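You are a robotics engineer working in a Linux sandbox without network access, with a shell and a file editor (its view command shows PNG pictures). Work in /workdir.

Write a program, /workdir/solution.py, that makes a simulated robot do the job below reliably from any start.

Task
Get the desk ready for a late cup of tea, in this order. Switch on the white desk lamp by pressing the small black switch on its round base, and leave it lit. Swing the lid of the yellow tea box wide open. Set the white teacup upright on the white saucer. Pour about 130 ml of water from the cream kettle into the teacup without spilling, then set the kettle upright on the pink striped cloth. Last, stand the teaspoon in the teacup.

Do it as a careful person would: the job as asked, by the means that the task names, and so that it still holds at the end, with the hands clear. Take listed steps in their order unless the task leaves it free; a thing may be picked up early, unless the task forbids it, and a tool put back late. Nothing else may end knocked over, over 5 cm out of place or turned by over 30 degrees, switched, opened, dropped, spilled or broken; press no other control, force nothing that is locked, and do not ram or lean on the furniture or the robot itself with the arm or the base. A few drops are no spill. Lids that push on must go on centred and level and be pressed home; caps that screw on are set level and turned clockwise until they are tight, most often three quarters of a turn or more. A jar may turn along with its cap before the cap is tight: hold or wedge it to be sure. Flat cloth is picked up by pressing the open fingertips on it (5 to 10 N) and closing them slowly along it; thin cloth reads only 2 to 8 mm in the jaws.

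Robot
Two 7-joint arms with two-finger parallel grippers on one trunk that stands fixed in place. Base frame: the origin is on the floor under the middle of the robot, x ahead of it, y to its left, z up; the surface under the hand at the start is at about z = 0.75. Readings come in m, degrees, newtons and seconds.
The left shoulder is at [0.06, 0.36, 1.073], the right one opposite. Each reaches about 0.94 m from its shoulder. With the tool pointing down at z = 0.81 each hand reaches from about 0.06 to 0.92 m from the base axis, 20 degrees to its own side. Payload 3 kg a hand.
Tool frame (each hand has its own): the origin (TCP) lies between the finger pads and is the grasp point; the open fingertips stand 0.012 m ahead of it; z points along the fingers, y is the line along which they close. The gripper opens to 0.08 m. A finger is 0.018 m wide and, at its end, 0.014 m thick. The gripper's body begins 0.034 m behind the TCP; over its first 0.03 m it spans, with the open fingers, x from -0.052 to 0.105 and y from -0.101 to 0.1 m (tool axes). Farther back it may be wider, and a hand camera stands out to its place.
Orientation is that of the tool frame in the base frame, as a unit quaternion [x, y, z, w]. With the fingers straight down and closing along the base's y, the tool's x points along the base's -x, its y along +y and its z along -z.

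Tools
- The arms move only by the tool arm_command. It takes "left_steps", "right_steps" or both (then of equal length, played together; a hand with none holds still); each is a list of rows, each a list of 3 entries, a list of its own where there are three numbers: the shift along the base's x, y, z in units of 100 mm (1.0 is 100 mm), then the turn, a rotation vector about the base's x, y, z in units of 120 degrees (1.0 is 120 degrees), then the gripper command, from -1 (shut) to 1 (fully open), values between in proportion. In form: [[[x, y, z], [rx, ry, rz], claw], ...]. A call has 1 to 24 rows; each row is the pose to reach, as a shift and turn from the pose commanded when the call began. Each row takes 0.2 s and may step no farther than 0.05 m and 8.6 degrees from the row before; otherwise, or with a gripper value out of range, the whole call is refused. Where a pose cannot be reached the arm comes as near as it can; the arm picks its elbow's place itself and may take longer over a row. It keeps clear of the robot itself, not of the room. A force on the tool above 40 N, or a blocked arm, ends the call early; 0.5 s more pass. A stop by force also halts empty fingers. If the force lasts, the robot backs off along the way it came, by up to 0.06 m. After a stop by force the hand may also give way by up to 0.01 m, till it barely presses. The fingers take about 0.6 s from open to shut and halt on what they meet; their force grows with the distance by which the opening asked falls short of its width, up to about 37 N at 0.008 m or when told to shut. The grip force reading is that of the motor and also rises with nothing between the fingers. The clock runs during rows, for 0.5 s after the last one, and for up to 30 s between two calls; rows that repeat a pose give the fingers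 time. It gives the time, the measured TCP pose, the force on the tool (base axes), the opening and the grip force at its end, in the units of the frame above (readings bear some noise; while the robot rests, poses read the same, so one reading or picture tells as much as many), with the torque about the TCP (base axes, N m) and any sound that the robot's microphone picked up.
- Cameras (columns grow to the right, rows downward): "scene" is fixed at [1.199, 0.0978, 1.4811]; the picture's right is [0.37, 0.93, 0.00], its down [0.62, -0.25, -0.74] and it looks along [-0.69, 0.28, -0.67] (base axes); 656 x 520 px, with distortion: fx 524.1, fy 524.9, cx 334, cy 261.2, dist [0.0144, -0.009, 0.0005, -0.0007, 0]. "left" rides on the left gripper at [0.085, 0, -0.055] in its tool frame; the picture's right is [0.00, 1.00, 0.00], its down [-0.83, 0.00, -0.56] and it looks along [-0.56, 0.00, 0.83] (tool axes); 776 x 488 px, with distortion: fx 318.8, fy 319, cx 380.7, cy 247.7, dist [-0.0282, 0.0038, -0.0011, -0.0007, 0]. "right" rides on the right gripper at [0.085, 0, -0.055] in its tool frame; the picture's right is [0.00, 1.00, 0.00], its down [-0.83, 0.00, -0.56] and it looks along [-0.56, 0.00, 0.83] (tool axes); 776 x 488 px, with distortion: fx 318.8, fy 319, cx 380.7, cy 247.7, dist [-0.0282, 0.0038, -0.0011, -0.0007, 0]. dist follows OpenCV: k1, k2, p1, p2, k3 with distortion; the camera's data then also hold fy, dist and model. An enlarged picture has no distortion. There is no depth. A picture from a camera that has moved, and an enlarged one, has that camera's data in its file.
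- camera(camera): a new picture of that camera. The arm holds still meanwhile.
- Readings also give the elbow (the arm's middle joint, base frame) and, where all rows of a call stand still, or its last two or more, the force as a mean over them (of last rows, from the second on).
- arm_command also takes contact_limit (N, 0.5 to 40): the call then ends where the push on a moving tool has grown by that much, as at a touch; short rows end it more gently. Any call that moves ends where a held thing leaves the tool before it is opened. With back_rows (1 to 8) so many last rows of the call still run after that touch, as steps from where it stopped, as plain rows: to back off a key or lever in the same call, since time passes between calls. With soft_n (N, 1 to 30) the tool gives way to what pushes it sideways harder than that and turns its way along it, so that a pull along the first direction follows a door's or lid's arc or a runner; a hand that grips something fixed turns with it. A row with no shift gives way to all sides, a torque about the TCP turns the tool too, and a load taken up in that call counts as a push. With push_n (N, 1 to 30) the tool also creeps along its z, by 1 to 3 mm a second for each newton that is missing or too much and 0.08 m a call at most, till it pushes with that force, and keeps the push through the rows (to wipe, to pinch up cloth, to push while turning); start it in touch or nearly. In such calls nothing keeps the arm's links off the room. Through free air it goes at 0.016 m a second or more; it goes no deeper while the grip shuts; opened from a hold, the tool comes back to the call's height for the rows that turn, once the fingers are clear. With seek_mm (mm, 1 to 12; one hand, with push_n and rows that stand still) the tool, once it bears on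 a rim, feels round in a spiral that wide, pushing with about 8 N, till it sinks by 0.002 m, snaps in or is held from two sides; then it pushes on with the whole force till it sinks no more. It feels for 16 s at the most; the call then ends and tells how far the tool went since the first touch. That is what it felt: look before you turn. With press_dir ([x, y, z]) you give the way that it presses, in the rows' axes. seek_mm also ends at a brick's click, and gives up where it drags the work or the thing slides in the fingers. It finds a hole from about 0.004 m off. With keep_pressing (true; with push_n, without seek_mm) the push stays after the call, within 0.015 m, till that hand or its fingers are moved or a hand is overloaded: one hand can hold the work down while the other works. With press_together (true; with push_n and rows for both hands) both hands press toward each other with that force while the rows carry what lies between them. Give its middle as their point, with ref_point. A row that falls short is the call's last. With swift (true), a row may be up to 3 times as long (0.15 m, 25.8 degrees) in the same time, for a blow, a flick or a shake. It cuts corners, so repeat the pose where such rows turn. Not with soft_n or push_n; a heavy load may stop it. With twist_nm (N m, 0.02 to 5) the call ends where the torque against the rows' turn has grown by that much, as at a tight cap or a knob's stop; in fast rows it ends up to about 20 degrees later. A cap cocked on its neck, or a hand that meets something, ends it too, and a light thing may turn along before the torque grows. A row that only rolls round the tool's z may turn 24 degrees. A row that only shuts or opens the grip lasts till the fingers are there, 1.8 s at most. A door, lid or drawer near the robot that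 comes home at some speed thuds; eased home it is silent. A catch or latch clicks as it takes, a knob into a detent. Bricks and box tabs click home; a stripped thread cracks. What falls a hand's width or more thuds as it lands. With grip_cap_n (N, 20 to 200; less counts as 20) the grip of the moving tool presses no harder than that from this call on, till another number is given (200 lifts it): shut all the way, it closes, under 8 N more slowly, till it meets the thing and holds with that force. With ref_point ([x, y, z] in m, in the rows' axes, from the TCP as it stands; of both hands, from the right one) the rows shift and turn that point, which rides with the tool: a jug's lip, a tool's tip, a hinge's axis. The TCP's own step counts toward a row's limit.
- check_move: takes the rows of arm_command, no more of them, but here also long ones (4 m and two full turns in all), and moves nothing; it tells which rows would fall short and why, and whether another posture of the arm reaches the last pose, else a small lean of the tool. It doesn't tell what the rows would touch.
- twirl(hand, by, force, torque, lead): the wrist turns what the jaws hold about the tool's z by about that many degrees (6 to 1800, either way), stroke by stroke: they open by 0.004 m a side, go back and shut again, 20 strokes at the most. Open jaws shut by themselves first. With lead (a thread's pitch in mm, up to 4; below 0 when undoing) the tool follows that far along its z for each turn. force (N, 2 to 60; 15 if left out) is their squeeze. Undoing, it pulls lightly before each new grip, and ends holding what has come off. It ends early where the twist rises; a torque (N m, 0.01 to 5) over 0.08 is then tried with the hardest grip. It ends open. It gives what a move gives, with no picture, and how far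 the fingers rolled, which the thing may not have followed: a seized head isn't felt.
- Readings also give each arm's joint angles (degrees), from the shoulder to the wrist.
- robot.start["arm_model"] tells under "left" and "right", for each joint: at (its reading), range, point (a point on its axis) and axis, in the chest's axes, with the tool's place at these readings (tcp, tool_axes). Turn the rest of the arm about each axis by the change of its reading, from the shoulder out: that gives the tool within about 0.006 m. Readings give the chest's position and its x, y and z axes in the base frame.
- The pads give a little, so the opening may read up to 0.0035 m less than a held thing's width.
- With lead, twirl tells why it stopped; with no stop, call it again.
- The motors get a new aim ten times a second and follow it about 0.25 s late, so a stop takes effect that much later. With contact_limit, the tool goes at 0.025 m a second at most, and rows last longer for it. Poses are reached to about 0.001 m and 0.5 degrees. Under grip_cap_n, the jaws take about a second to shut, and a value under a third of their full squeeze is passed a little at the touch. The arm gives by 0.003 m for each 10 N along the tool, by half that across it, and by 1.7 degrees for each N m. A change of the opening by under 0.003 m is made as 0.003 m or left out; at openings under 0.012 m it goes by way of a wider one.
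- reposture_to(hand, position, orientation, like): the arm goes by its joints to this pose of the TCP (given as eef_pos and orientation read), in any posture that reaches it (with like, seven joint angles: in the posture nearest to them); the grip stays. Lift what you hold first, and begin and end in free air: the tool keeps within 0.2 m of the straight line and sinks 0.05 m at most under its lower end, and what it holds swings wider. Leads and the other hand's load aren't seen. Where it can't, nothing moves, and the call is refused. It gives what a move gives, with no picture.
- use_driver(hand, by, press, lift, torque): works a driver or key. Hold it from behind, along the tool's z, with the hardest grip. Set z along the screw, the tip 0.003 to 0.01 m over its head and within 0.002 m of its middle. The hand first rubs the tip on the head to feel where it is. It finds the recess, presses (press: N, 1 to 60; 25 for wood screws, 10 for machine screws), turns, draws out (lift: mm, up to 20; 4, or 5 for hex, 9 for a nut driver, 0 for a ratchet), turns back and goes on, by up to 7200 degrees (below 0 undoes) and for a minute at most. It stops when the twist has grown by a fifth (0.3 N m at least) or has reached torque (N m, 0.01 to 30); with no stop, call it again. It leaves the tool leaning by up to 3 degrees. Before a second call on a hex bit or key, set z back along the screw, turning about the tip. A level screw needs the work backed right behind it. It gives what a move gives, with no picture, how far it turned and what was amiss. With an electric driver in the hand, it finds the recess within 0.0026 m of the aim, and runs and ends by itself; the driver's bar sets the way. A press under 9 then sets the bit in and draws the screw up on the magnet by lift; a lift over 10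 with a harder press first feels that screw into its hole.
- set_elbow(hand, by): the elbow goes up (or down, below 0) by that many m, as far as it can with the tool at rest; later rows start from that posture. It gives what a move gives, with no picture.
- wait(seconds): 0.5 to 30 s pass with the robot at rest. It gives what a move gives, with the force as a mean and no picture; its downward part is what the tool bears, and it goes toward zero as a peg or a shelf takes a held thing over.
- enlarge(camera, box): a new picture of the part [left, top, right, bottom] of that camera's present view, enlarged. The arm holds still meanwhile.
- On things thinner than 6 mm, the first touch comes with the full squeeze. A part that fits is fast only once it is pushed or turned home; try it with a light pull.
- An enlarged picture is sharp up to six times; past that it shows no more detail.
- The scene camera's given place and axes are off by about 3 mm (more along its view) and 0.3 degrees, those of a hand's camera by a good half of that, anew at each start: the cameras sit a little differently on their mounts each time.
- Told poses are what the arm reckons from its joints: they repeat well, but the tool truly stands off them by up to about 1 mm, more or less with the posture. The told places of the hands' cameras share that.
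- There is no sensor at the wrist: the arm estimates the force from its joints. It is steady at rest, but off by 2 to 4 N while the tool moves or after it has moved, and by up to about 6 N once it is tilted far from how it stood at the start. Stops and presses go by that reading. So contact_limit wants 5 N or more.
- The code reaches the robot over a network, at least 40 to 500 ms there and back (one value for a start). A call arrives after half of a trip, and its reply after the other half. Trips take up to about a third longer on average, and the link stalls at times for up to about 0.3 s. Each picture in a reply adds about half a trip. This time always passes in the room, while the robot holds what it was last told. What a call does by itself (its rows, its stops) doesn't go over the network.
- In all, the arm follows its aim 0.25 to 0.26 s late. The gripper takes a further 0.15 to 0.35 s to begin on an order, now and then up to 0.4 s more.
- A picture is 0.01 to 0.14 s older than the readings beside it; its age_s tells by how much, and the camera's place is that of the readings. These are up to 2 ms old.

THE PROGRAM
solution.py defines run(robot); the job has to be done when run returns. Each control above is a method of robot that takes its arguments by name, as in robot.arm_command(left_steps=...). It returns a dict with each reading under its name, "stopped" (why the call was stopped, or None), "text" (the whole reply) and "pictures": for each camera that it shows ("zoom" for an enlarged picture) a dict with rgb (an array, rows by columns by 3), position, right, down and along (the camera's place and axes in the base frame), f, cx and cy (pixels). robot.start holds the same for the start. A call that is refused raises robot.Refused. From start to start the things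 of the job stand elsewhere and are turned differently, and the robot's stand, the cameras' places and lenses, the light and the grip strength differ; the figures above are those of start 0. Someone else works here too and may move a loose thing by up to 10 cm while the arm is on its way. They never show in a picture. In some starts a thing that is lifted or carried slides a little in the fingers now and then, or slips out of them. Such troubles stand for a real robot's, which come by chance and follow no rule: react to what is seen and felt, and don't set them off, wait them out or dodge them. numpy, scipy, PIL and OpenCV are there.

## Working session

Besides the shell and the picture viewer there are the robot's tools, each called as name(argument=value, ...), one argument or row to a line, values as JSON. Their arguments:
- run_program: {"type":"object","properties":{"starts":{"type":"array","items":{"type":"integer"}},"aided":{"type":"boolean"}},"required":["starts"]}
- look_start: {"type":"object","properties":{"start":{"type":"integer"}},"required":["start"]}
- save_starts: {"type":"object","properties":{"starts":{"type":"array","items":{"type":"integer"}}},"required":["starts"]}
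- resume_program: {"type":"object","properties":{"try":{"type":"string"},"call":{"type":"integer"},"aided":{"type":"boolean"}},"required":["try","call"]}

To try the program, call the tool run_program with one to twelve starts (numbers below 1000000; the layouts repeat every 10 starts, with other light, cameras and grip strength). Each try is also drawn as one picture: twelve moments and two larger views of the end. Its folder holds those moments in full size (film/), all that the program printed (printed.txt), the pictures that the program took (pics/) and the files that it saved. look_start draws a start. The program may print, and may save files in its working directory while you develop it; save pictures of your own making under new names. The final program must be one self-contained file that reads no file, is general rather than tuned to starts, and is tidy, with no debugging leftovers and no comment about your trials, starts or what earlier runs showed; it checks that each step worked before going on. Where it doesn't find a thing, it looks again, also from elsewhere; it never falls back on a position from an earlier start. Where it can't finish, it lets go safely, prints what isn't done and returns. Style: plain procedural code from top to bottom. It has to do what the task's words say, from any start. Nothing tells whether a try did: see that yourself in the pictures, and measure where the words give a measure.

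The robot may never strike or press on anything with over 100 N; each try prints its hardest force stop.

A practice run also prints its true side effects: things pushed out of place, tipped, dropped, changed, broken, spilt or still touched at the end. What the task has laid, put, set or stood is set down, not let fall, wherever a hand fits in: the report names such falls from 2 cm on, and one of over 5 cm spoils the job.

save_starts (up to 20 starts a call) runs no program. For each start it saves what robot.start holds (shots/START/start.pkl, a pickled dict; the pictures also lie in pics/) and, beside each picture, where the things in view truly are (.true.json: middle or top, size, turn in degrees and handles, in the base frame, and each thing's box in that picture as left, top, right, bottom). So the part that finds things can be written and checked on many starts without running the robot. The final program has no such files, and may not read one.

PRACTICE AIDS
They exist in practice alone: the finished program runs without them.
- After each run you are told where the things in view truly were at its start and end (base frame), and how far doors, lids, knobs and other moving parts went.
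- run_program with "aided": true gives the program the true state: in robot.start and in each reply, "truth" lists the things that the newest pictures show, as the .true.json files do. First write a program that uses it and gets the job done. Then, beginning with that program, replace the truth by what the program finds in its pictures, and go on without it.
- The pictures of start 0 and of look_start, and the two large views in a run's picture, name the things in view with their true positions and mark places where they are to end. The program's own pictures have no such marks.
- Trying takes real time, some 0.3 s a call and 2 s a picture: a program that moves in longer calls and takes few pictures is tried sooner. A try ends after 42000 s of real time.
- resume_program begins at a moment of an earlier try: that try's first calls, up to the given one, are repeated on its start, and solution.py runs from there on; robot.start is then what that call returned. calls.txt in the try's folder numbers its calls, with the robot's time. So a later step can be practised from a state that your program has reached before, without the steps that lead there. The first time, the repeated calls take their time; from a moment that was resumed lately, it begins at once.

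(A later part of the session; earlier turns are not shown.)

```bash
cd /workdir; cat dev/src/a_core.py dev/src/b_arm.py
```

```text
"""Get the desk ready for tea: lamp, tea box, cup, pour, kettle, spoon."""
from itertools import product

import cv2
import numpy as np
from scipy.spatial import ConvexHull
from scipy.spatial.transform import Rotation

HANDS = ("left", "right")
UP = np.array([0.0, 0.0, 1.0])
DESK = 0.75

# What the program knows as it runs: the robot, its last readings, the things found.
state = {}


class Failed(Exception):
    """An attempt at a step did not work."""


# ---------------------------------------------------------------- geometry

def unit(v):
    v = np.asarray(v, float)
    return v / np.linalg.norm(v, axis=-1, keepdims=True)


def heading(angle):
    return np.array([np.cos(angle), np.sin(angle), 0.0])


def bearing(v):
    return float(np.arctan2(v[1], v[0]))


def wrap(angle):
    return (angle + np.pi) % (2 * np.pi) - np.pi


def spin(axis, angle):
    return Rotation.from_rotvec(unit(axis) * angle).as_matrix()


def turn_between(first, second):
    return Rotation.from_matrix(second @ np.swapaxes(first, -1, -2)).as_rotvec()


def tool_axes(fingers, closing):
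    """The tool's orientation with its z along fingers and its y nearest to closing."""
    z = unit(fingers)
    y = unit(closing - z * (closing @ z))
    return np.column_stack([np.cross(y, z), y, z])


def between(first, second, step=0.02, angle=np.radians(5)):
    """Poses on the straight way from the first pose to the second, the first left out."""
    shift, turn = second[0] - first[0], turn_between(first[1], second[1])
    count = max(1, int(np.ceil(max(np.linalg.norm(shift) / step, np.linalg.norm(turn) / angle))))
    parts = np.arange(1, count + 1) / count
    turns = Rotation.from_rotvec(parts[:, None] * turn).as_matrix()
    return [(first[0] + shift * part, rot @ first[1]) for part, rot in zip(parts, turns)]


def through(poses, step=0.02, angle=np.radians(5)):
    return [pose for a, b in zip(poses, poses[1:]) for pose in between(a, b, step, angle)]


def ring(radius, height, count, centre=(0.0, 0.0)):
    angles = np.arange(count) * 2 * np.pi / count
    return np.column_stack([centre[0] + radius * np.cos(angles), centre[1] + radius * np.sin(angles),
                            np.full(count, height)])


# A pose is a place and a matrix of axes.
UNMOVED = np.zeros(3), np.eye(3)


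def standing(place, yaw, height=0.0):
    return np.array([place[0], place[1], DESK + height]), spin(UP, yaw)


def yaw_of(pose):
    """Where the pose's x points, seen from above, however far it is tipped about its y."""
    return bearing(np.cross(pose[1][:, 1], UP))


def placed(points, pose):
    return np.asarray(points, float) @ pose[1].T + pose[0]


def joined(outer, inner):
    return placed(inner[0], outer), outer[1] @ inner[1]


def inverse(pose):
    return -pose[1].T @ pose[0], pose[1].T


def raised(pose, height):
    return pose[0] + height * UP, pose[1]


def backed(pose, distance):
    return pose[0] - distance * pose[1][:, 2], pose[1]


def tipped(point, place, yaw, tilt):
    """The pose of a thing that has this point of its own at place, and its x end up by tilt."""
    axes = spin(UP, yaw) @ spin([0, 1, 0], -tilt)
    return place - axes @ point, axes


def near(first, second, distance, angle):
    return np.linalg.norm(first[0] - second[0]) < distance and np.linalg.norm(turn_between(first[1], second[1])) < angle

# ---------------------------------------------------------------- the arms' kinematics and bulk

# Balls that wrap the right arm with all joints at zero: link, place from the shoulder, radius.
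# The left arm is its mirror image.
SHOULDER_BALLS = [
    [0, -0.03, 0, -0.28, 0.115], [0, 0, 0, -0.2, 0.07], [1, 0, 0, -0.12, 0.065], [1, 0, -0.07, 0, 0.065],
    [1, 0, -0.03, -0.03, 0.065], [2, 0, 0.07, 0, 0.065], [2, 0, 0.03, 0.05, 0.062], [2, 0, 0, 0.12, 0.062],
    [2, 0, 0, 0.18, 0.062]]
ELBOW_BALLS = [
    [3, 0, 0, 0.24, 0.062], [3, 0.04, 0.03, 0.28, 0.062], [3, 0.0825, 0.06, 0.316, 0.06], [3, 0.0825, 0.02, 0.316, 0.06],
    [4, 0.0825, -0.02, 0.316, 0.06], [4, 0.0825, -0.06, 0.316, 0.06], [4, 0.04, -0.03, 0.35, 0.062], [4, 0, 0, 0.4, 0.062],
    [5, 0, 0, 0.46, 0.062], [5, 0, 0.03, 0.51, 0.055], [5, 0, 0.07, 0.56, 0.04]]
WRIST_BALLS = [
    [5, 0, 0.09, 0.61, 0.036], [5, 0, 0.09, 0.655, 0.04], [5, 0, 0.075, 0.7, 0.058], [5, 0, 0.03, 0.7, 0.055],
    [6, 0, -0.005, 0.7, 0.055], [6, -0.045, 0, 0.69, 0.05], [6, -0.088, 0, 0.66, 0.053],
    [6, -0.088, 0, 0.71, 0.052], [7, -0.088, 0, 0.765, 0.052]]
ARM_BALLS = np.array(SHOULDER_BALLS + ELBOW_BALLS + WRIST_BALLS)
# Balls that wrap a hand, in the tool frame.
HAND_BALLS = np.array(
    [[0, y, -0.072, 0.034] for y in np.linspace(-0.075, 0.075, 6)]
    + [[0, y, -0.047, 0.017] for y in np.linspace(-0.087, 0.087, 8)]
    + [[0, y, -0.128, 0.037] for y in (-0.062, 0.062)]
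    + [[-0.038, y, z, 0.019] for y in (-0.009, 0.009) for z in (-0.052, -0.075)]
    + [[0.092, 0, -0.064, 0.025], [0.055, 0, -0.08, 0.016]])
JOINT_MARGIN = np.radians(7)


def learn_arms(start):
    """Put each arm's model into the base frame with all its joints at zero."""
    chest, axes = np.array(start["chest position"]), np.array(start["chest axes"]).T
    for hand in HANDS:
        model = start["arm_model"][hand]
        rot, shift, points, lines = axes, chest, [], []
        for point, axis, at in zip(np.array(model["point"]), unit(model["axis"]), model["at"]):
            points.append(rot @ point + shift)
            lines.append(rot @ axis)
            back = spin(axis, -np.radians(at))
            rot, shift = rot @ back, shift + rot @ (point - back @ point)
        left, _, right = np.linalg.svd(rot @ np.array(model["tool_axes"]).T)
        cross = np.array([np.cross(np.eye(3), line) for line in lines])
        state[hand] = {"points": np.array(points), "axes": np.array(lines), "cross": cross,
                       "tcp": rot @ model["tcp"] + shift, "tool": left @ right,
                       "limits": np.radians(model["range"]).T, "mount": np.zeros(3),
                       "opening": 0.08, "holds": None, "load": np.zeros((0, 4))}


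def link_frames(hand, joints):
    """For postures (n, 7): how each link is turned (n, 8, 3, 3) and shifted (n, 8, 3)."""
    arm = state[hand]
    sin, cos = np.sin(joints)[..., None, None], np.cos(joints)[..., None, None]
    own = np.eye(3) + sin * arm["cross"] + (1 - cos) * (arm["cross"] @ arm["cross"])
    offset = arm["points"] - (own @ arm["points"][..., None])[..., 0]
    rots, shifts = np.empty((len(joints), 8, 3, 3)), np.zeros((len(joints), 8, 3))
    rots[:, 0] = np.eye(3)
    for i in range(7):
        rots[:, i + 1] = rots[:, i] @ own[:, i]
        shifts[:, i + 1] = shifts[:, i] + (rots[:, i] @ offset[:, i, :, None])[..., 0]
    return rots, shifts


def tool_pose(hand, joints):
    rots, shifts = link_frames(hand, joints[None])
    return rots[0, 7] @ state[hand]["tcp"] + shifts[0, 7], rots[0, 7] @ state[hand]["tool"]


def step_towards(hand, joints, places, axes, most=0.35):
    """One least-norm step of each posture towards its pose; also gives how far off it was."""
    arm = state[hand]
    rots, shifts = link_frames(hand, joints)
    tcp, tool = rots[:, 7] @ arm["tcp"] + shifts[:, 7], rots[:, 7] @ arm["tool"]
    lines = (rots[:, :7] @ arm["axes"][..., None])[..., 0]
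    points = (rots[:, :7] @ arm["points"][..., None])[..., 0] + shifts[:, :7]
    effect = np.concatenate([np.cross(lines, tcp[:, None] - points), 0.3 * lines], axis=2)
    error = np.concatenate([places - tcp, 0.3 * turn_between(tool, axes)], axis=1)
    normal = np.swapaxes(effect, 1, 2) @ effect + 1e-4 * np.eye(6)
    step = (effect @ np.linalg.solve(normal, error[..., None]))[..., 0]
    step /= np.maximum(1, np.abs(step).max(axis=1, keepdims=True) / most)
    return joints + step, np.linalg.norm(error, axis=1)


def limit_room(hand, joints):
    low, high = state[hand]["limits"]
    return np.minimum(joints - low, high - joints).min(axis=-1)


def postures(hand, poses, seeds=40):
    """Postures that reach these poses, and for each the number of its pose."""
    low, high = state[hand]["limits"]
    which = np.repeat(np.arange(len(poses)), seeds)
    places, axes = (np.array([pose[i] for pose in poses])[which] for i in (0, 1))
    joints = state["random"].uniform(0.8 * low + 0.2 * high, 0.2 * low + 0.8 * high, (len(which), 7))
    joints[::seeds] = posture(hand)
    for _ in range(36):
        joints, error = step_towards(hand, joints, places, axes)
        joints = np.clip(joints, low + JOINT_MARGIN, high - JOINT_MARGIN)
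    good = error < 5e-4
    return joints[good], which[good]


def follow(hand, joints, ways):
    """The postures (n, m, 7) that the arm takes along n ways of poses, and which ways it can go."""
    places, axes = (np.array([[pose[i] for pose in way] for way in ways]) for i in (0, 1))
    track, able = [joints], np.ones(len(joints), bool)
    for k in range(places.shape[1] - 1):
        shift, turn = places[:, k + 1] - places[:, k], turn_between(axes[:, k], axes[:, k + 1])
        count = int(max(np.linalg.norm(shift, axis=1).max() / 0.025, np.linalg.norm(turn, axis=1).max() / 0.12)) + 1
        for part in np.arange(1, count + 1) / count:
            alive = np.flatnonzero(able)
            if len(alive) == 0:
                break
            aim = (places[alive, k] + part * shift[alive],
                   Rotation.from_rotvec(part * turn[alive]).as_matrix() @ axes[alive, k])
            reached = joints[alive]
            for _ in range(3):
                reached, error = step_towards(hand, reached, *aim)
            able[alive] = ((error < 1e-3) & (np.abs(reached - joints[alive]).max(axis=1) < 0.4)
                           & (limit_room(hand, reached) > 0.5 * JOINT_MARGIN))
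            joints = joints.copy()
            joints[alive] = reached
            track.append(joints)
    return np.stack(track, axis=1), able


def tool_balls(opening):
    fingers = [[0, side * (opening / 2 + out), z, r] for side in (-1, 1)
               for out, z, r in ((0.007, 0.002, 0.011), (0.017, -0.02, 0.013))]
    return np.vstack([HAND_BALLS, fingers])


def arm_balls(hand, joints, opening=None, load=None):
    """Centres (n, m, 3) and radii of the balls round the arm, its hand and what that holds."""
    arm = state[hand]
    own = tool_balls(arm["opening"] if opening is None else opening)
    load = arm["load"] if load is None else load
    own = np.concatenate([np.broadcast_to(part, (len(joints), *part.shape[-2:])) for part in (own, load)], axis=1)
    rots, shifts = link_frames(hand, joints)
    link = ARM_BALLS[:, 0].astype(int)
    at_zero = ARM_BALLS[:, 1:4] * [1, -1 if hand == "left" else 1, 1] + arm["points"][0]
    centres = (rots[:, link] @ at_zero[..., None])[..., 0] + shifts[:, link]
    on_tool = (own[..., :3] @ arm["tool"].T + arm["tcp"]) @ np.swapaxes(rots[:, 7], 1, 2) + shifts[:, 7, None]
    return np.concatenate([centres, on_tool], axis=1), np.r_[ARM_BALLS[:, 4], own[0, :, 3]]


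def cylinder_gap(points, foot, top, radius):
    length = np.linalg.norm(top - foot)
    offset = points - foot
    along = offset @ ((top - foot) / length)
    aside = np.sqrt(np.maximum(np.einsum("...i,...i", offset, offset) - along ** 2, 0)) - radius
    beyond = np.maximum(-along, along - length)
    return np.hypot(np.maximum(aside, 0), np.maximum(beyond, 0)) + np.minimum(np.maximum(aside, beyond), 0)


def ball_gap(first, first_radii, second, second_radii):
    squares = ((first ** 2).sum(-1)[..., None] + (second ** 2).sum(-1)[..., None, :]
               - 2 * first @ np.swapaxes(second, -1, -2))
    return (np.sqrt(np.maximum(squares, 0)) - first_radii[:, None] - second_radii).min(axis=(-1, -2))


def room(hand, joints, touching=(), gone=(), floor=0.04, opening=None, load=None):
    """The least gap, for each posture, between the arm and the things, the desk and the robot.

    Fingers and load may touch the things named in touching, and the hand may come close to them;
    those in gone are not there. Hand and load keep floor over the desk; with None only the
    hand's body has to stay off it.
    """
    shape = joints.shape[:-1]
    joints = joints.reshape(-1, 7)
    if len(joints) > 600:
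        own_loads = load is not None and load.ndim == 3
        return np.concatenate([
            room(hand, joints[i:i + 600], touching, gone, floor, opening, load[i:i + 600] if own_loads else load)
            for i in range(0, len(joints), 600)]).reshape(shape)
    centres, radii = arm_balls(hand, joints, opening, load)
    elbow, wrist, palm, fingers = np.cumsum([len(part) for part in (SHOULDER_BALLS, ELBOW_BALLS, WRIST_BALLS, HAND_BALLS)])
    height = centres[..., 2] - radii - DESK
    theirs, their_radii = arm_balls(other_hand(hand), posture(other_hand(hand))[None])
    gaps = [height[:, elbow:palm].min(axis=1) - 0.03, height[:, palm:fingers].min(axis=1) + 0.005,
            0.95 - (np.abs(centres[..., 1]) + radii).max(axis=1),
            ball_gap(centres[:, wrist:], radii[wrist:], centres[:, :elbow], radii[:elbow]) - 0.015,
            ball_gap(centres[:, palm:], radii[palm:], centres[:, elbow:wrist], radii[elbow:wrist]) + 0.01,
            ball_gap(centres[:, elbow:], radii[elbow:], theirs[:, :elbow], their_radii[:elbow]) - 0.005,
            ball_gap(centres[:, elbow:], radii[elbow:], theirs[:, elbow:], their_radii[elbow:]) - 0.02]
    if floor is not None:
        gaps.append(height[:, palm:].min(axis=1) - floor + 0.015)
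    least, most = centres.min(axis=0) - radii[:, None] - 0.05, centres.max(axis=0) + radii[:, None] + 0.05
    for name, cylinders in obstacles().items():
        for foot, top, radius in () if name in gone else cylinders:
            close = (most > np.minimum(foot, top) - radius) & (least < np.maximum(foot, top) + radius)
            close = np.flatnonzero(close.all(axis=1))
            close = close[(close >= elbow) & ((close < fingers) | (name not in touching))]
            if len(close):
                gap = cylinder_gap(centres[:, close], foot, top, radius) - radii[close]
                gaps.append(np.where((close >= palm) & (name in touching), 3 * gap + 0.012, gap).min(axis=1))
    return np.min(gaps, axis=0).reshape(shape)


def other_hand(hand):
    return HANDS[1 - HANDS.index(hand)]


def joint_line(first, second):
    count = max(2, int(np.ceil(np.abs(second - first).max() / np.radians(2.5))) + 1)
    return np.linspace(first, second, count)


def find_route(hand, goal, margin=0.03):
    """Postures from the present one to the goal, with clear straight joint moves between them."""
    begin = posture(hand)
    ends = np.array([begin, goal])
    end_room = np.minimum(room(hand, ends) - 0.002, margin)

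    def clear(first, second):
        line = joint_line(first, second)
        away = np.abs(line[:, None] - ends).max(axis=2)
        needed = np.minimum(margin, (end_room + 0.06 * away).min(axis=1))
        return bool((room(hand, line) >= needed).all())

    route = [begin, goal] if clear(begin, goal) else None
    low, high = state[hand]["limits"]
    trees = [[(begin, None)], [(goal, None)]]
    for attempt in range(3000):
        if route:
            break
        tree, other_tree = trees[attempt % 2], trees[1 - attempt % 2]
        aim = state["random"].uniform(low + JOINT_MARGIN, high - JOINT_MARGIN)
        if attempt % 4 < 2:
            aim = 0.6 * (begin + state["random"].uniform() * (goal - begin)) + 0.4 * aim
        parent = min(tree, key=lambda node: np.abs(node[0] - aim).sum())
        aim = parent[0] + (aim - parent[0]) * min(1, state["random"].uniform(0.2, 1) / np.abs(aim - parent[0]).max())
        if not clear(parent[0], aim):
            continue
        tree.append((aim, parent))
        partner = min(other_tree, key=lambda node: np.abs(node[0] - aim).sum())
        if clear(aim, partner[0]):
            route = branch(tree[-1])[::-1] + branch(partner)
            route = route[::-1] if attempt % 2 else route
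    if not route:
        return None
    for _ in range(4):
        route = route[:1] + [q for a, b in zip(route, route[1:]) for q in ((a + b) / 2, b)]
        short, i = route[:1], 0
        while i < len(route) - 1:
            i = next((j for j in range(len(route) - 1, i + 1, -1) if clear(route[i], route[j])), i + 1)
            short.append(route[i])
        route = short[::-1]
    return route


def branch(node):
    chain = []
    while node:
        chain.append(node[0])
        node = node[1]
    return chain


# ---------------------------------------------------------------- planning

# A plan is a dict: the hand, its first and its latest posture, its latest pose, its legs by
# name, the ease of its tightest spot (1 is ample, 0 is touching) and its cost.

def worth(plan):
    return plan["ease"] - plan["cost"]


def ease_of(hand, track, gap):
    """How far a run of postures keeps from things, from joint limits and from a stretched arm."""
    limits = limit_room(hand, track).min(axis=-1) / np.radians(22)
    stretch = (track[..., 3].min(axis=-1) - np.radians(30)) / np.radians(25)
    return np.minimum(np.minimum(limits, stretch), np.minimum(gap / 0.025, 1))


def best_plans(plans, count):
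    """The best plans of each hand, leaving out those that are all but the same as a better one."""
    kept = {hand: {} for hand in HANDS}
    for plan in sorted(plans, key=worth, reverse=True):
        if len(kept[plan["hand"]]) < count:
            kept[plan["hand"]].setdefault(tuple(np.round(np.r_[plan["first"], plan["joints"]] / 0.35)), plan)
    return sorted([plan for hand in HANDS for plan in kept[hand].values()], key=worth, reverse=True)


def open_plans(choices, hands=HANDS, count=120, seeds=16, **checks):
    """Plans that begin at one of the choices: dicts with a pose, a cost and what else is to be kept."""
    plans = []
    for hand in hands:
        joints, which = postures(hand, [choice["pose"] for choice in choices], seeds)
        if len(joints) == 0:
            continue
        ease = ease_of(hand, joints[:, None], room(hand, joints, **checks))
        far = 0.015 * np.abs(joints - posture(hand)).sum(axis=1) + 0.15 * np.maximum(0, np.abs(joints[:, 1]) - 1)
        plans += [dict(choices[i], hand=hand, first=q, joints=q, ease=e, cost=choices[i].get("cost", 0) + c)
                  for q, i, e, c in zip(joints, which, ease, far) if e > 0]
    return best_plans(plans, count)


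def plan_from_here(hand, **kept):
    return [dict(kept, hand=hand, first=posture(hand), joints=posture(hand), pose=pose_of(hand), ease=1.0, cost=0.0)]


def extend(plans, leg, options, count=30, **checks):
    """Add a leg to the plans. options(plan) lists dicts with a way of poses, a cost and what is to be kept."""
    longer = []
    for hand in HANDS:
        pairs = [(plan, option) for plan in plans if plan["hand"] == hand for option in options(plan)]
        if not pairs:
            continue
        track, able = follow(hand, np.array([plan["joints"] for plan, _ in pairs]),
                             [[plan["pose"], *option["way"]] for plan, option in pairs])
        if not able.any():
            continue
        pairs, track = [pair for pair, good in zip(pairs, able) if good], track[able]
        settings = dict(checks)
        if callable(settings.get("load")):
            settings["load"] = np.repeat([checks["load"](plan) for plan, _ in pairs], track.shape[1], axis=0)
        gap = room(hand, track, **settings)
        # A tight spot at the very beginning is not this leg's fault.
        left_behind = np.clip(np.abs(track - track[:, :1]).sum(axis=2) / 0.5, 0, 1)
        gap += np.maximum(0.02 - gap[:, :1], 0) * (1 - left_behind)
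        ease = ease_of(hand, track[:, 1:], gap.min(axis=1))
        effort = 0.01 * np.abs(np.diff(track, axis=1)).sum(axis=(1, 2))
        longer += [{**plan, **option, leg: option["way"], "pose": option["way"][-1], "joints": run[-1],
                    "ease": min(plan["ease"], e), "cost": plan["cost"] + option.get("cost", 0) + c}
                   for (plan, option), run, e, c in zip(pairs, track, ease, effort) if e > 0]
    return best_plans(longer, count)


# ---------------------------------------------------------------- moving

def note(reply):
    if "left_eef_pos" in reply:
        state["readings"] = reply
    return reply


def reading(hand, name):
    return np.array(state["readings"][hand + "_" + name], float)


def posture(hand):
    return np.radians(reading(hand, "joint angles"))


def pose_of(hand):
    return reading(hand, "eef_pos"), Rotation.from_quat(reading(hand, "orientation")).as_matrix()


def play(hand, poses, **options):
    """Take the tool through these poses, one row each. Gives the reason if it was stopped."""
    claw = float(np.clip(state[hand]["opening"] / 0.04 - 1, -1, 1))
    for first in range(0, len(poses), 24):
        place, axes = pose_of(hand)
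        rows = [[(10 * (p - place)).tolist(), (np.degrees(turn_between(axes, r)) / 120).tolist(), claw]
                for p, r in poses[first:first + 24]]
        stopped = note(state["robot"].arm_command(**{hand + "_steps": rows}, **options))["stopped"]
        if stopped:
            return stopped
    return None


def glide(hand, *poses, step=0.02, angle=np.radians(5), rest=1, **options):
    """Go straight from pose to pose. Gives the reason if it was stopped."""
    way = through([pose_of(hand), *poses], step, angle)
    return play(hand, way + way[-1:] * rest, **options)


def move(hand, *poses, **options):
    """Like glide, for a way that has to be free."""
    stopped = glide(hand, *poses, **options)
    if stopped or not near(pose_of(hand), poses[-1], 0.012, 0.09):
        raise Failed(f"the {hand} hand did not get where it should ({stopped or 'out of reach'})")


def set_jaws(hand, opening, rows=4, **options):
    state[hand]["opening"] = opening
    play(hand, [pose_of(hand)] * rows, **options)
    return float(reading(hand, "width"))


def swing(hand, goal, depth=0):
    """One straight joint move, halved where the robot finds it too wide."""
    place, axes = tool_pose(hand, goal)
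    try:
        reply = note(state["robot"].reposture_to(hand=hand, position=place.tolist(), like=np.degrees(goal).tolist(),
                                                 orientation=Rotation.from_matrix(axes).as_quat().tolist()))
    except state["robot"].Refused as refusal:
        if depth == 3:
            raise Failed(f"the {hand} arm could not change its posture ({refusal})")
        swing(hand, (posture(hand) + goal) / 2, depth + 1)
        swing(hand, goal, depth + 1)
        return
    if reply["stopped"]:
        raise Failed(f"the {hand} arm was stopped on its way ({reply['stopped']})")


def travel(hand, goal):
    """Take the arm through free air to a posture."""
    route = find_route(hand, goal) or find_route(hand, goal, 0.012)
    if not route:
        raise Failed(f"no free way for the {hand} arm")
    for first, second in zip(route, route[1:]):
        pieces = int(np.ceil(np.abs(second - first).max() / np.radians(70)))
        for joints in np.linspace(first, second, pieces + 1)[1:]:
            swing(hand, joints)
```

```bash
cd /workdir; cat dev/src/c_things.py dev/src/d_shapes.py dev/src/f_look.py
```

```text
# ---------------------------------------------------------------- the things' bulk

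# Each thing has its own frame: z up from its foot, x towards the handle, the spoon's bowl, the
# box's opening edge or the lamp's shade. Cylinders are given by their two ends and their radius.
BULK = {
    "kettle": [((0, 0, 0), (0, 0, 0.06), 0.079), ((0, 0, 0.06), (0, 0, 0.12), 0.074),
               ((0, 0, 0.12), (0, 0, 0.165), 0.069), ((0, 0, 0.165), (0, 0, 0.206), 0.064),
               ((-0.06, 0, 0.17), (-0.06, 0, 0.199), 0.022), ((-0.015, 0, 0.2), (-0.015, 0, 0.229), 0.014),
               ((0.06, 0, 0.181), (0.125, 0, 0.181), 0.013), ((0.129, 0, 0.04), (0.124, 0, 0.18), 0.014),
               ((0.07, 0, 0.04), (0.125, 0, 0.05), 0.014), ((0.053, -0.092, 0.01), (0.053, -0.092, 0.028), 0.02)],
    "cup": [((0, 0, 0), (0, 0, 0.063), 0.044), ((0.056, 0, 0.01), (0.056, 0, 0.057), 0.014)],
    "saucer": [((0, 0, 0), (0, 0, 0.021), 0.076)],
    "box": [((0, y, 0), (0, y, 0.051), 0.039) for y in (-0.022, 0.022)],
    "lid": [((-0.045, y, 0.05), (-0.045, y, 0.112), 0.022) for y in (-0.03, 0, 0.03)],
    "lamp base": [((0, 0, 0), (0, 0, 0.02), 0.087)],
    "lamp": [((0, 0, 0), (0, 0, 0.06), 0.022), ((0, 0, 0.04), (-0.047, 0, 0.28), 0.026),
             ((-0.055, 0, 0.26), (0.18, 0, 0.41), 0.026), ((0.175, 0, 0.455), (0.2, 0, 0.38), 0.04),
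             ((0.203, 0, 0.385), (0.226, 0, 0.32), 0.078)],
}
TRUNK = [(np.array([-0.05, 0, 0.6]), np.array([-0.05, 0, 1.9]), 0.06)]
# Balls that wrap a thing that is carried.
LOADS = {
    "kettle": np.array([[*p, 0.011] for p in ring(0.068, 0.01, 22)] + [[*p, 0.012] for p in ring(0.05, 0.19, 12)]
                       + [[0, 0, 0.072, 0.073], [0, 0, 0.105, 0.07], [0, 0, 0.14, 0.066], [-0.068, 0, 0.188, 0.011],
                          [-0.015, 0, 0.216, 0.013], [0.053, -0.092, 0.02, 0.02], [0.1, 0, 0.04, 0.014]]
                       + [[0.127, 0, z, 0.015] for z in (0.05, 0.08, 0.11, 0.14, 0.17)]),
    "cup": np.array([[0, 0, 0.038, 0.04], [0.054, 0, 0.038, 0.016]] + [[*p, 0.008] for p in ring(0.037, 0.056, 10)]),
    "spoon": np.array([[x, 0, 0.006, 0.005] for x in (-0.066, -0.045, 0, 0.02)] + [[x, 0, 0.008, 0.011] for x in (0.04, 0.058)]),
}
# What the jaws read when they hold a thing, and how far they are opened to take it.
WIDTHS = {"kettle": (0.018, 0.028), "cup": (0.0015, 0.009), "spoon": (0.001, 0.012)}
OPENINGS = {"kettle": 0.046, "cup": 0.03, "spoon": 0.024}

SWITCH = np.array([0.029, 0.0466, 0.025])
HINGE = np.array([-0.03, 0, 0.05])
WELL = 0.006
SPOUT = np.array([-0.079, 0, 0.196])
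TOE = np.array([-0.071, 0, 0])
SPOON_TIP = np.array([0.07, 0, 0.008])


def obstacles():
    """The cylinders, in the base frame, of all that stands about and is not in a hand."""
    things = dict(state["things"])
    things["lamp base"] = things.get("lamp")
    things["lid"] = things.get("box") if state["lid open"] else None
    cylinders = {"trunk": TRUNK}
    for name, shape in BULK.items():
        if things.get(name) is not None and name not in (state["left"]["holds"], state["right"]["holds"]):
            cylinders[name] = [(*placed([foot, top], things[name]), radius) for foot, top, radius in shape]
    return cylinders


def load_of(name, grip):
    """The thing's balls in the tool frame; grip is the tool's pose in the thing's frame."""
    return np.column_stack([placed(LOADS[name][:, :3], inverse(grip)), LOADS[name][:, 3]])


def sight_gap(eyes, points, centres, radii):
    """How far the lines from the eyes to the points pass from the balls: (eyes, points, balls)."""
    rays = points[None] - eyes[:, None]
    lengths = np.linalg.norm(rays, axis=-1, keepdims=True)
    offsets = centres[None] - eyes[:, None]
    along = (rays / lengths) @ np.swapaxes(offsets, 1, 2)
    beyond = along - np.clip(along, 0, lengths)
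    squares = (offsets ** 2).sum(axis=-1)[:, None] - along ** 2 + beyond ** 2
    return np.sqrt(np.maximum(squares, 0)) - radii


# ---------------------------------------------------------------- how the things look

# Colours as their middle and their spread in log brightness, log red over green and log blue over green.
PALE, CREAM, DARK, YELLOW, PINK, STEEL, WOOD = range(7)
COLOURS = [((5.1, -0.05, 0.05), (0.9, 0.27, 0.25)), ((5.1, -0.02, -0.06), (0.8, 0.22, 0.2)), ((3.7, -0.05, 0.08), (0.92, 0.35, 0.3)),
           ((4.6, 0.02, -1.15), (1.5, 0.25, 0.6)), ((5.0, 0.3, 0.24), (0.9, 0.2, 0.17)), ((4.9, -0.06, 0.03), (1.5, 0.22, 0.22)),
           ((4.8, 0.17, -0.55), (1.2, 0.28, 0.42))]


def part(colour, points, stress=1.0):
    """A convex piece of a thing, given by points on it (mm). Stress is how much it counts in a picture."""
    points = np.asarray(points, float) / 1000
    hull = ConvexHull(points)
    face, corner = np.nonzero(hull.neighbors > np.arange(len(hull.simplices))[:, None])
    faces = np.column_stack([face, hull.neighbors[face, corner]])
    middle = (points.min(axis=0) + points.max(axis=0)) / 2
    return {"colour": colour, "stress": stress, "planes": hull.equations, "triangles": points[hull.simplices], "faces": faces,
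            "edges": points[hull.simplices[face[:, None], (corner[:, None] + [1, 2]) % 3]],
            "sharp": hull.equations[faces, :3].prod(axis=1).sum(axis=1) < 0.45,
            "middle": middle, "size": np.linalg.norm(points - middle, axis=1).max()}


def lathe(profile, centre=(0, 0), count=36):
    return np.vstack([ring(radius, height, count, centre) for radius, height in profile])


def block(xs, ys, zs):
    return np.array(list(product(xs, ys, zs)), float)


def tube(colour, way, radius, width, stress):
    """A bent rod along these points of the x-z plane."""
    ball = lathe([(np.cos(a), np.sin(a)) for a in np.radians([-75, -45, -15, 15, 45, 75])], count=12)
    ball *= 1.02 * np.array([radius, width, radius])
    return [part(colour, np.vstack([ball + [a[0], 0, a[1]], ball + [b[0], 0, b[1]]]), stress) for a, b in zip(way, way[1:])]


def box_shape(opened):
    def lid(points):
        return (points - 1000 * HINGE) @ spin([0, 1, 0], -opened).T + 1000 * HINGE

    return [part(YELLOW, block((-30, 30), (-45, 45), (0, 49))), part(YELLOW, lid(block((-29, 32.2), (-45.5, 45.5), (49.5, 50.5)))),
            part(None, block((-28.5, 28.5), (-43.5, 43.5), (48, 49.5)), 0.5),
            part(PALE, lid(block((-25, 29), (-41, 41), (50, 51))), 1.5), part(PALE, lid(block((-21, -2), (-36, 36), (50, 51.5))), 1.5)]


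SHAPES = {
    "kettle": [part(CREAM, lathe([(79.5, 15), (75, 60), (68, 125), (62, 190)])), part(DARK, lathe([(77, 1), (77, 15)])),
               part(None, lathe([(61.7, 190), (61.7, 196)]), 0.5),
               part(DARK, np.maximum(lathe([(60, 195.5), (60, 200), (45, 204), (20, 207)]), [-44.5, -99, 0]), 2),
               part(DARK, lathe([(9, 218), (12, 220), (12, 224.5), (9, 226.5)], (-13, 0), 16)),
               part(CREAM, [(-80, 0, 196), (-53, 26, 196), (-53, -26, 196), (-63, 0, 165)], 0.5),
               part(DARK, np.vstack([block((-10, 10), (-77.5, -72), (42,)), block((-10, 10), (-68, -62), (140,))]) @ spin(UP, 0.175)),
               part(DARK, block((100, 125), (-12.5, 12.5), (18, 25)) @ spin(UP, np.radians(60))),
               *tube(DARK, [(67, 176.5), (96, 180), (113, 174), (123, 157.5), (127, 75), (124.5, 55), (109, 43), (80, 36.5)], 11.5, 11, 2)],
    "cup": [part(PALE, lathe([(21, 0), (30.5, 10), (36.3, 20), (40, 30), (42, 45), (43.4, 61.8)])),
            part(PALE, lathe([(40.5, 61.5), (40.5, 62.5)]), 0.7),
            *tube(PALE, [(44, 51), (54, 52), (61, 47), (63.5, 40), (59.5, 29), (48, 21.5), (36, 18)], 4.5, 5.7, 1.5)],
    "saucer": [part(PALE, lathe([(35, 0), (75, 18), (75, 19.5)]))],
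    "lamp": [part(PALE, lathe([(85, 1), (85, 12), (81, 17), (65, 19)])), part(DARK, lathe([(7.5, 17), (7.5, 22.5)], 1000 * SWITCH[:2], 16), 8)],
    "box": box_shape(0),
    "cloth": [part(PINK, block((-75, 75), (-75, 75), (1, 3)))],
    "spoon": [part(STEEL, [(x, side * y, z + up) for x, y, z in piece for side in (-1, 1) for up in (-0.7, 0.7)])
              for piece in ([(-69, 2, 1), (-66, 4, 1), (-58, 4.5, 1.5), (-30, 3.3, 5)], [(-31, 3.3, 5), (1, 2.1, 11)],
                            [(0, 2.1, 11), (15, 1.9, 13), (27, 2.3, 11)])]
             + [part(STEEL, lathe([(5, 1), (11, 5), (14.3, 10)], count=20) * [1.55, 1, 1] + [47, 0, 0]),
                part(WOOD, block((-82, 82), (-17, 17), (-1, 0)), 0.55)],
    "pads": [part(DARK, block((-9.2, 9), (side * 40, side * 48.9), (-5.3, 9.4))) for side in (-1, 1)],
}
SHAPES["raised spoon"] = SHAPES["spoon"][:-1]
# For each thing: the height of its most telling outline and the turn after which that repeats (0 if
# it is round), how much its colours count against its edges, how well each of these shows as a
# rule, and how many places are tried in a search.
LOOKS = {name: dict(zip(("top", "period", "tint", "edges", "colours", "seeds"), row)) for name, *row in [
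    ("kettle", 0.2, 0, 0.5, 0.36, 0.8, 3), ("cup", 0.061, 0, 0.5, 0.4, 0.8, 4), ("saucer", 0.02, 0, 0.5, 0.7, 0.9, 4),
    ("lamp", 0.017, 360, 0.5, 0.45, 0.8, 6), ("box", 0.05, 180, 1, 0.26, 0.72, 5), ("cloth", 0.003, 90, 1.5, 0.5, 0.65, 4),
    ("spoon", 0.007, 360, 3, 0.35, 0.8, 12),
    ("raised spoon", 0, 0, 0.7, 0.35, 0.7, 0), ("pads", 0, 0, 0.4, 0.3, 0.7, 0)]}
# A finger whose pad faces -y, and the hand's body, in the tool frame.
FINGER = [part(None, block((-10, 10), (-1, 16), (-7, 14))),
          part(None, np.vstack([block((-11, 11), (0, 18), (-4, -3)), block((-13, 13), (9, 31), (-40, -20))]))]
CAMERA_PLACE = np.array([0.085, 0, -0.055])
CAMERA_AXES = np.column_stack([[0, 1, 0], unit([-0.8265, 0, -0.563]), unit([-0.563, 0, 0.8265])])
PALM = [part(None, block((-34, 34), (-105, 105), (-90, -33)))]


# ---------------------------------------------------------------- looking

def look(camera):
    return view_of(state["robot"].camera(camera=camera)["pictures"][camera], camera)


def within(place, distance):
    return lambda places: np.linalg.norm((places - place)[..., :2], axis=-1) < distance


def keep(name, pose):
    """Note where a thing stands. A cup in the saucer and a kettle on the cloth stand a little higher."""
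    under, height = {"cup": ("saucer", WELL), "kettle": ("cloth", 0.003)}.get(name, (None, 0))
    on_it = under in state["things"] and within(pose[0], 0.03)(state["things"][under][0])
    state["things"][name] = standing(pose[0], yaw_of(pose), height * on_it)


def likeliest(name, sightings):
    """The strongest sighting; one that has the thing turned otherwise than before has to be clearly stronger."""
    before = state["things"].get(name)
    for sighting in sightings if before else ():
        sighting["evidence"] *= 1 - (0.25 if name == "box" else 0.06) * min(1, abs(wrap(yaw_of(sighting["pose"]) - yaw_of(before))) / 0.6)
    return strongest(sightings)[0]


def close_sighting(view, name):
    """The thing as a hand's camera shows it, at or near the place where it was thought to be."""
    thought = state["things"][name]
    found = [settled([view], name, thought, shift, turn) for shift, turn in ((0.002, 0.02), (0.006, 0.07), (0.012, 0.12))]
    return likeliest(name, found + search([view], name, within(thought[0], 0.13), thought[0][2] - DESK))


def look_closely(name, hand):
    """Place a thing exactly, by the camera of a hand that is near it. Tells whether it was there."""
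    sighting = close_sighting(look(hand), name)
    if sighting["match"] > 0.5 and sighting["seen"] > 0.2:
        keep(name, sighting["pose"])
        return True
    return False
```

```bash
cd /workdir; cat dev/src/e_sight.py
```

```text
# ---------------------------------------------------------------- matching shapes to pictures

# A view is a picture with its camera's data, the robot's bulk at that moment and maps, at several
# scales, of where the picture has edges of each direction and each of the colours.
DIRECTIONS = 12
LEVELS = 5


def tones_of(rgb, blur=0.8):
    red, green, blue = cv2.split(np.log(cv2.GaussianBlur(rgb.astype(np.float32), (0, 0), blur) + 12))
    return np.dstack([(red + green + blue) / 3, red - green, np.maximum(blue - green, -1.3)])


def edge_maps(tones):
    slopes = np.array([cv2.Sobel(tones, cv2.CV_32F, *order) for order in ((1, 0), (0, 1))]) * np.float32([1, 1.5, 1.2]) / 8
    dx, dy = np.take_along_axis(slopes, (slopes ** 2).sum(axis=0).argmax(axis=2)[None, ..., None], axis=3)[..., 0]
    steep = np.hypot(dx, dy)
    thin = cv2.Canny(np.int16(dx * 5000), np.int16(dy * 5000), 35, 70, L2gradient=True) > 0
    off = wrap(2 * (np.arctan2(dx, -dy)[thin, None] - np.arange(DIRECTIONS) * np.pi / DIRECTIONS)) / 2
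    maps = np.zeros((*steep.shape, DIRECTIONS), np.float32)
    maps[thin] = (steep / (steep + 0.035))[thin, None] * np.clip(1.3 - np.abs(off) / 0.3, 0, 1)
    return maps


def view_of(picture, camera):
    tones = tones_of(picture["rgb"])
    edges, levels = edge_maps(tones), []
    colours = np.dstack([1 / (1 + (((tones - np.float32(middle)) / np.float32(spread)) ** 2).sum(axis=2) ** 2)
                         for middle, spread in COLOURS])
    for level in range(LEVELS):
        lines = (cv2.GaussianBlur(edges, (0, 0), 1) - cv2.GaussianBlur(edges, (0, 0), 3)) * 4.5 * 2 ** level
        levels.append(np.dstack([np.minimum(lines, 1), colours]).transpose(2, 0, 1).copy())
        edges, colours = cv2.pyrDown(edges), cv2.pyrDown(colours)
    view = {"eye": np.array(picture["position"]), "axes": np.column_stack([picture[key] for key in ("right", "down", "along")]),
            "focal": np.array([picture["f"], picture.get("fy") or picture["f"]]), "middle": np.array([picture["cx"], picture["cy"]]),
            "dist": (0,) * 5 if picture.get("dist") is None else picture["dist"], "size": np.array(tones.shape[1::-1]),
            "camera": camera, "tones": tones, "levels": levels, "balls": np.zeros((0, 4)), "solids": []}
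    for hand in HANDS:
        width = reading(hand, "width")
        centres, radii = arm_balls(hand, posture(hand)[None], width, np.zeros((0, 4)))
        view["balls"] = np.vstack([view["balls"], np.column_stack([centres[0], radii])[:len(ARM_BALLS) if hand == camera else None]])
        if hand == camera:
            view["tool"] = tool = joined((view["eye"], view["axes"]), inverse((CAMERA_PLACE, CAMERA_AXES)))
            view["eye"] = placed(CAMERA_PLACE + state[hand]["mount"], tool)
            view["solids"] = [(PALM, tool)] + [(FINGER, joined(tool, (np.array([0, side * width / 2, 0]), np.diag([side, side, 1.0]))))
                                               for side in (-1, 1)]
    return view


def pixels(view, points):
    local = (points - view["eye"]) @ view["axes"]
    depth = np.maximum(local[..., 2], 1e-3)
    x, y = np.clip(local[..., 0] / depth, -2, 2), np.clip(local[..., 1] / depth, -2, 2)
    k1, k2, p1, p2, k3 = view["dist"]
    r2 = x * x + y * y
    scale = 1 + r2 * (k1 + r2 * (k2 + r2 * k3))
    bent = np.stack([x * scale + 2 * p1 * x * y + p2 * (r2 + 2 * x * x), y * scale + p1 * (r2 + 2 * y * y) + 2 * p2 * x * y], axis=-1)
    return bent * view["focal"] + view["middle"]


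def in_frame(view, points):
    spots = pixels(view, points)
    return ((spots > 3) & (spots < view["size"] - 4)).all(axis=-1)


def direction_of(steps):
    return np.round(np.arctan2(steps[..., 1], steps[..., 0]) * DIRECTIONS / np.pi).astype(int) % DIRECTIONS


def look_up(view, level, points, channels):
    """The values of a view's maps at points (n, m, 3)."""
    maps = view["levels"][level]
    spots = np.clip(pixels(view, points) / 2 ** level, 0, np.array(maps.shape[:0:-1]) - 1)
    spots[..., 1] += channels * maps.shape[1]
    return cv2.remap(maps.reshape(-1, maps.shape[2]), spots.astype(np.float32), None, cv2.INTER_LINEAR)


def behind(parts, eye, points, owners=-1, colours=None):
    """Which points the parts hide from the eye.

    For the parts' own points, owners and colours tell what each lies on; where parts of one colour
    overlap, the points of the first count, whichever is in front.
    """
    hidden = np.zeros(len(points), bool)
    gaps = sight_gap(eye[None], points + 0.1 * unit(points - eye), np.array([piece["middle"] for piece in parts]),
                     np.array([piece["size"] for piece in parts]))[0]
    for number, piece in enumerate(parts):
        alike = np.zeros(len(points), bool) if colours is None else colours == piece["colour"]
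        close = np.flatnonzero((gaps[:, number] < 0.001) & np.where(alike, number < owners, number != owners) & ~hidden)
        if len(close):
            normals, offsets = piece["planes"][:, :3], piece["planes"][:, 3] - 0.0003
            start, end = points[close] @ normals.T + offsets, normals @ eye + offsets
            crossing = start / (start - end + 1e-12)
            enters = np.maximum(np.where(end < start, crossing, -1).max(axis=1), -1.0 * alike[close])
            hidden[close] = enters < np.where(end < start, 1, crossing).min(axis=1)
    return hidden


def unhidden(eye, points, balls, solids=(), but=()):
    """Which points are hidden from the eye neither by the balls and solids nor by a thing that is not named."""
    seen = sight_gap(eye[None], points, balls[:, :3], balls[:, 3]).min(axis=-1)[0] > 0
    things = [(SHAPES[name], pose) for name, pose in whereabouts().items() if name not in but and name in ("kettle", "cup", "box")]
    for parts, pose in [*solids, *things]:
        seen[seen] = ~behind(parts, placed(eye, inverse(pose)), placed(points[seen], inverse(pose)))
    return seen


def in_sight(view, points, but=()):
    return in_frame(view, points) & unhidden(view["eye"], points, view["balls"], view["solids"], but)


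def spread_over(sizes, count):
    """Evenly spaced samples of pieces of these sizes: the piece of each, and how far into it that lies."""
    ends = np.cumsum(sizes)
    at = (np.arange(count) + 0.5) / count * ends[-1]
    which = np.searchsorted(ends, at)
    return which, (ends[which] - at) / sizes[which]


def outline(name, eye, count=450):
    """What an eye sees of a thing, in its own frame: points, the edges' tangents and the faces' colours (-1 on edges)."""
    parts, edges, faces = SHAPES[name], [], []
    for number, piece in enumerate(parts):
        facing = piece["planes"] @ np.r_[eye, 1]
        shown = (facing[piece["faces"]] > 0).sum(axis=1)
        ends = piece["edges"][((shown == 1) | ((shown == 2) & piece["sharp"])) & (piece["colour"] != WOOD)]
        edges.append((ends, np.linalg.norm(ends[:, 1] - ends[:, 0], axis=1) * piece["stress"], np.full(len(ends), number)))
        if piece["colour"] is not None:
            corners = piece["triangles"][facing > 0]
            area = np.linalg.norm(np.cross(corners[:, 1] - corners[:, 0], corners[:, 2] - corners[:, 0]), axis=1)
            area *= facing[facing > 0] / np.linalg.norm(eye - corners[:, 0], axis=1) * piece["stress"] ** 1.5
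            faces.append((corners, area, np.full(len(area), number)))
    ends, lengths, edge_owners = (np.concatenate(column) for column in zip(*edges))
    corners, areas, face_owners = (np.concatenate(column) for column in zip(*faces))
    edge, along = spread_over(lengths, int(count / (1 + LOOKS[name]["tint"])))
    face, depth = spread_over(areas, count - len(edge))
    a, b = np.sqrt(depth)[:, None], (np.arange(len(face)) * 0.618 % 1)[:, None]
    points = np.vstack([ends[edge, 0] + along[:, None] * (ends[edge, 1] - ends[edge, 0]),
                        (1 - a) * corners[face, 0] + a * ((1 - b) * corners[face, 1] + b * corners[face, 2])])
    tangents = np.vstack([unit(ends[edge, 1] - ends[edge, 0]), np.zeros((len(face), 3))])
    colours = np.r_[np.full(len(edge), -1), [parts[number]["colour"] for number in face_owners[face]]]
    seen = ~behind(parts, eye, points, np.r_[edge_owners[edge], face_owners[face]], colours)
    return points[seen], tangents[seen], colours[seen]


def expected(view, name, pose, count=450):
    """Points of the thing, in its own frame, that the view should show, their maps and the share of it that they make."""
    points, tangents, colours = outline(name, placed(view["eye"], inverse(pose)), count)
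    there = placed(points, pose)
    steps = pixels(view, there + 0.001 * tangents @ pose[1].T) - pixels(view, there)
    channels = np.where(colours < 0, direction_of(steps), DIRECTIONS + colours)
    seen = in_sight(view, there, but=name.split())
    return points[seen], channels[seen], seen.sum() / max(1, len(seen))


def level_for(view, place, distance):
    """The scale of maps at which this distance, at that place, is a pixel or so."""
    reach = max(0.1, np.linalg.norm(place - view["eye"]))
    return int(np.clip(np.round(np.log2(distance * view["focal"][0] / reach)), 0, LEVELS - 1))


def varied(pose, changes, pivot):
    """The pose shifted and turned about its pivot by rows of six changes, in its own axes."""
    turns = Rotation.from_rotvec(changes[:, 3:]).as_matrix()
    return placed(changes[:, :3] + pivot - turns @ pivot, pose), pose[1] @ turns


def fit(views, name, pose, spread, pivot=np.zeros(3), rounds=9, tries=160):
    """The pose, within about spread of the given one, at which the thing matches the views best."""
    middle, cloud = np.zeros(6), np.diag(spread)
    for number in range(rounds):
        if number % 4 == 0:
            samples = [expected(view, name, tuple(x[0] for x in varied(pose, middle[None], pivot))) for view in views]
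        changes = middle + state["random"].normal(size=(tries, len(cloud))) @ cloud
        places, axes = varied(pose, changes, pivot)
        scores = -0.004 * ((changes / np.maximum(spread, 1e-9)) ** 2).sum(axis=1)
        for view, (points, channels, share) in zip(views, samples):
            if len(points) > 8:
                there = points @ np.swapaxes(axes, 1, 2) + places[:, None]
                wander = np.median(pixels(view, there[:20]).std(axis=0).max(axis=1))
                level = int(np.clip(np.round(np.log2(0.4 * wander + 1e-6)), 0, LEVELS - 1))
                scores += look_up(view, level, there, channels).mean(axis=1) * np.sqrt(share)
        elite = changes[np.argsort(-scores)[:tries // 8]]
        middle = np.average(elite, axis=0, weights=np.log((len(elite) + 1) / np.arange(1, len(elite) + 1)))
        cloud = np.linalg.qr(np.vstack([(elite - middle) / np.sqrt(len(elite)), 0.35 * cloud]), mode="r")
    return tuple(x[0] for x in varied(pose, middle[None], pivot))


def likeness(view, name, pose, slack=0.001, count=450):
    """How well the view shows the thing at this pose.

    Gives the match (about 1 for the thing itself, under 0.5 for anything else), the share of the
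    thing that is in sight, and the sum of the evidence that it is there.
    """
    points, channels, share = expected(view, name, pose, count)
    edges = channels < DIRECTIONS
    if min(edges.sum(), (~edges).sum()) < 0.012 * count:
        return np.zeros(3)
    values = look_up(view, level_for(view, pose[0], slack), placed(points, pose)[None], channels)[0]
    colours = [values[channels == k].mean() for k in set(channels[~edges]) if (channels == k).sum() > 0.01 * count] or [0]
    colour = np.prod(colours) ** (1 / len(colours))
    DBG.append((values[edges].mean(), colour))
    match = values[edges].mean() / LOOKS[name]["edges"] * np.clip((colour - 0.35) / (LOOKS[name]["colours"] - 0.35), 0, 1)
    return np.array([match, share, (values - np.where(edges, 0.12, 0.55)).sum() / count])


def seeds(views, name, allowed, foot):
    """The places on the desk where the views come nearest to showing the top of the thing."""
    height, period, cell, margin = LOOKS[name]["top"], LOOKS[name]["period"], 0.004, 36
    plane = np.stack(np.meshgrid(np.arange(0, 1.25, cell), np.arange(-0.95, 0.95, cell), DESK + foot + height, indexing="ij"), axis=-1)[:, :, 0]
    maps = np.zeros((DIRECTIONS + len(COLOURS), *plane.shape[:2]), np.float32)
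    total = np.full(plane.shape[:2], 0.3, np.float32)
    for view in views:
        seen = in_frame(view, plane) & (unit(view["eye"] - plane)[..., 2] > 0.35)
        if not seen.any():
            continue
        cells = plane[seen]
        level = level_for(view, cells[np.argsort(np.linalg.norm(cells - view["eye"], axis=1))[len(cells) // 4]], cell)
        spots = pixels(view, cells)
        along_x, along_y = (pixels(view, cells + 0.001 * axis) - spots for axis in np.eye(3)[:2])
        columns, rows = np.minimum(np.round(spots / 2 ** level), (view["size"] - 1) // 2 ** level).astype(int).T
        weights = sharpness(view, cells) ** 2
        values = view["levels"][level][:, rows, columns] * weights
        total[seen] += weights
        for number, (x, y, _) in enumerate(heading(k * np.pi / DIRECTIONS) for k in range(DIRECTIONS)):
            maps[number][seen] += values[direction_of(x * along_x + y * along_y), np.arange(len(cells))]
        maps[DIRECTIONS:, seen] += values[DIRECTIONS:]
    maps /= total
    points, tangents, colours = outline(name, 5 * UP, 240 if period else 600)
    top = np.abs(points[:, 2] - height) < 0.012
    yaws, scores = np.radians(np.arange(0, period or 1, 7.5)), []
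    for turn in (spin(UP, yaw) for yaw in yaws):
        channels = np.where(colours < 0, direction_of(tangents @ turn.T), DIRECTIONS + colours)[top]
        offsets = margin + np.round(points[top] @ turn.T / cell).astype(int)
        scores.append(sum(maps[k, i:i - 2 * margin, j:j - 2 * margin] for k, (i, j, _) in zip(channels, offsets)))
    score, which = np.max(scores, axis=0), np.argmax(scores, axis=0)
    places = plane[margin:-margin, margin:-margin]
    peaks = (score == cv2.dilate(score, np.ones((11, 11)))) & (score > 0) & allowed(places)
    order = np.argsort(-score[peaks])[:LOOKS[name]["seeds"]]
    return [standing(place, yaw, foot) for place, yaw in zip(places[peaks][order], yaws[which[peaks]][order])]


def flat(shift, turn):
    return np.array([shift, shift, 0.001, 0, 0, turn])


def sharpness(view, place):
    """How much a view counts at a place: 1 where a pixel covers less than 2 mm of the desk."""
    ray = view["eye"] - place
    return np.minimum(1, 0.002 * view["focal"][0] * np.sqrt(np.maximum(0.1, unit(ray)[..., 2])) / np.linalg.norm(ray, axis=-1))


def judged(views, name, poses):
    """One pose from the poses that fit the single views, its match, and how much of the thing was seen."""
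    match, share, evidence = np.array([likeness(view, name, pose) for view, pose in zip(views, poses)]).T
    weights = share * [sharpness(view, pose[0]) ** 2 for view, pose in zip(views, poses)] + 1e-6
    trust = weights * (np.maximum(match, 0) ** 3 + 1e-6) / [
        (0.25 + (view["camera"] == "scene") * 0.5 + np.linalg.norm(view["eye"] - pose[0])) ** 2 for view, pose in zip(views, poses)]
    place, ahead = (np.average(values, axis=0, weights=trust) for values in ([p[0] for p in poses], [p[1][:, 0] for p in poses]))
    return {"pose": standing(place, bearing(ahead)), "poses": poses, "match": np.average(match, weights=weights), "seen": weights.sum(),
            "evidence": (evidence * weights / np.maximum(share, 1e-3)).sum()}


def settled(views, name, guess, shift, turn):
    """Fit the thing to each view by itself, since the cameras disagree a little."""
    poses = [fit([view], name, guess, flat(shift, turn), rounds=6, tries=120) for view in views]
    return judged(views, name, [fit([view], name, pose, flat(0.002, turn / 3), rounds=7, tries=100) for view, pose in zip(views, poses)])


def turned_best(views, name, sighting):
    """Sightings for the likeliest ways that the thing may be turned where it stands."""
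    options = [[(pose[0], spin(UP, turn) @ pose[1]) for pose in sighting["poses"]]
               for turn in np.radians(np.arange(0, 360, LOOKS[name]["period"] or 7.5))]
    options.sort(key=lambda option: -sum(likeness(view, name, pose, 0.004, 300)[2] * sharpness(view, pose[0]) ** 2
                                         for view, pose in zip(views, option)))
    return [judged(views, name, [fit([view], name, pose, flat(0.003, 0.06)) for view, pose in zip(views, option)]) for option in options[:3]]


def strongest(sightings):
    return sorted(sightings, key=lambda sighting: -sighting["evidence"] * np.clip(sighting["match"], 0, 1))


def search(views, name, allowed, height=0.0):
    """What looks most like the thing, best first, among the places that are allowed."""
    found = strongest([settled(views, name, seed, 0.007, 0.08 * bool(LOOKS[name]["period"])) for seed in seeds(views, name, allowed, height)])
    if name in ("kettle", "cup", "box"):
        found = strongest([turned for sighting in found[:2] for turned in turned_best(views, name, sighting)])
    return found


def learn_mount(view):
    """Tell from where its own open fingers appear how far a hand's camera sits from its given place."""
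    hand = view["camera"]
    bare = dict(view, solids=[], balls=np.zeros((1, 4)))
    fits = [fit([bare], "pads", view["tool"], np.r_[np.full(3, 0.0022), np.zeros(3)], rounds=12) for _ in range(3)]
    pads = max(fits, key=lambda pose: likeness(bare, "pads", pose, 1e-4)[0])
    DBG.append(likeness(bare, "pads", pads, 1e-4))
    if likeness(bare, "pads", pads, 1e-4)[0] > 0.6:
        state[hand]["mount"] = state[hand]["mount"] - placed(pads[0], inverse(view["tool"]))


DBG = []


def whereabouts():
    return {**state["things"], **{state[hand]["holds"]: held_pose(hand) for hand in HANDS if state[hand]["holds"]}}
```

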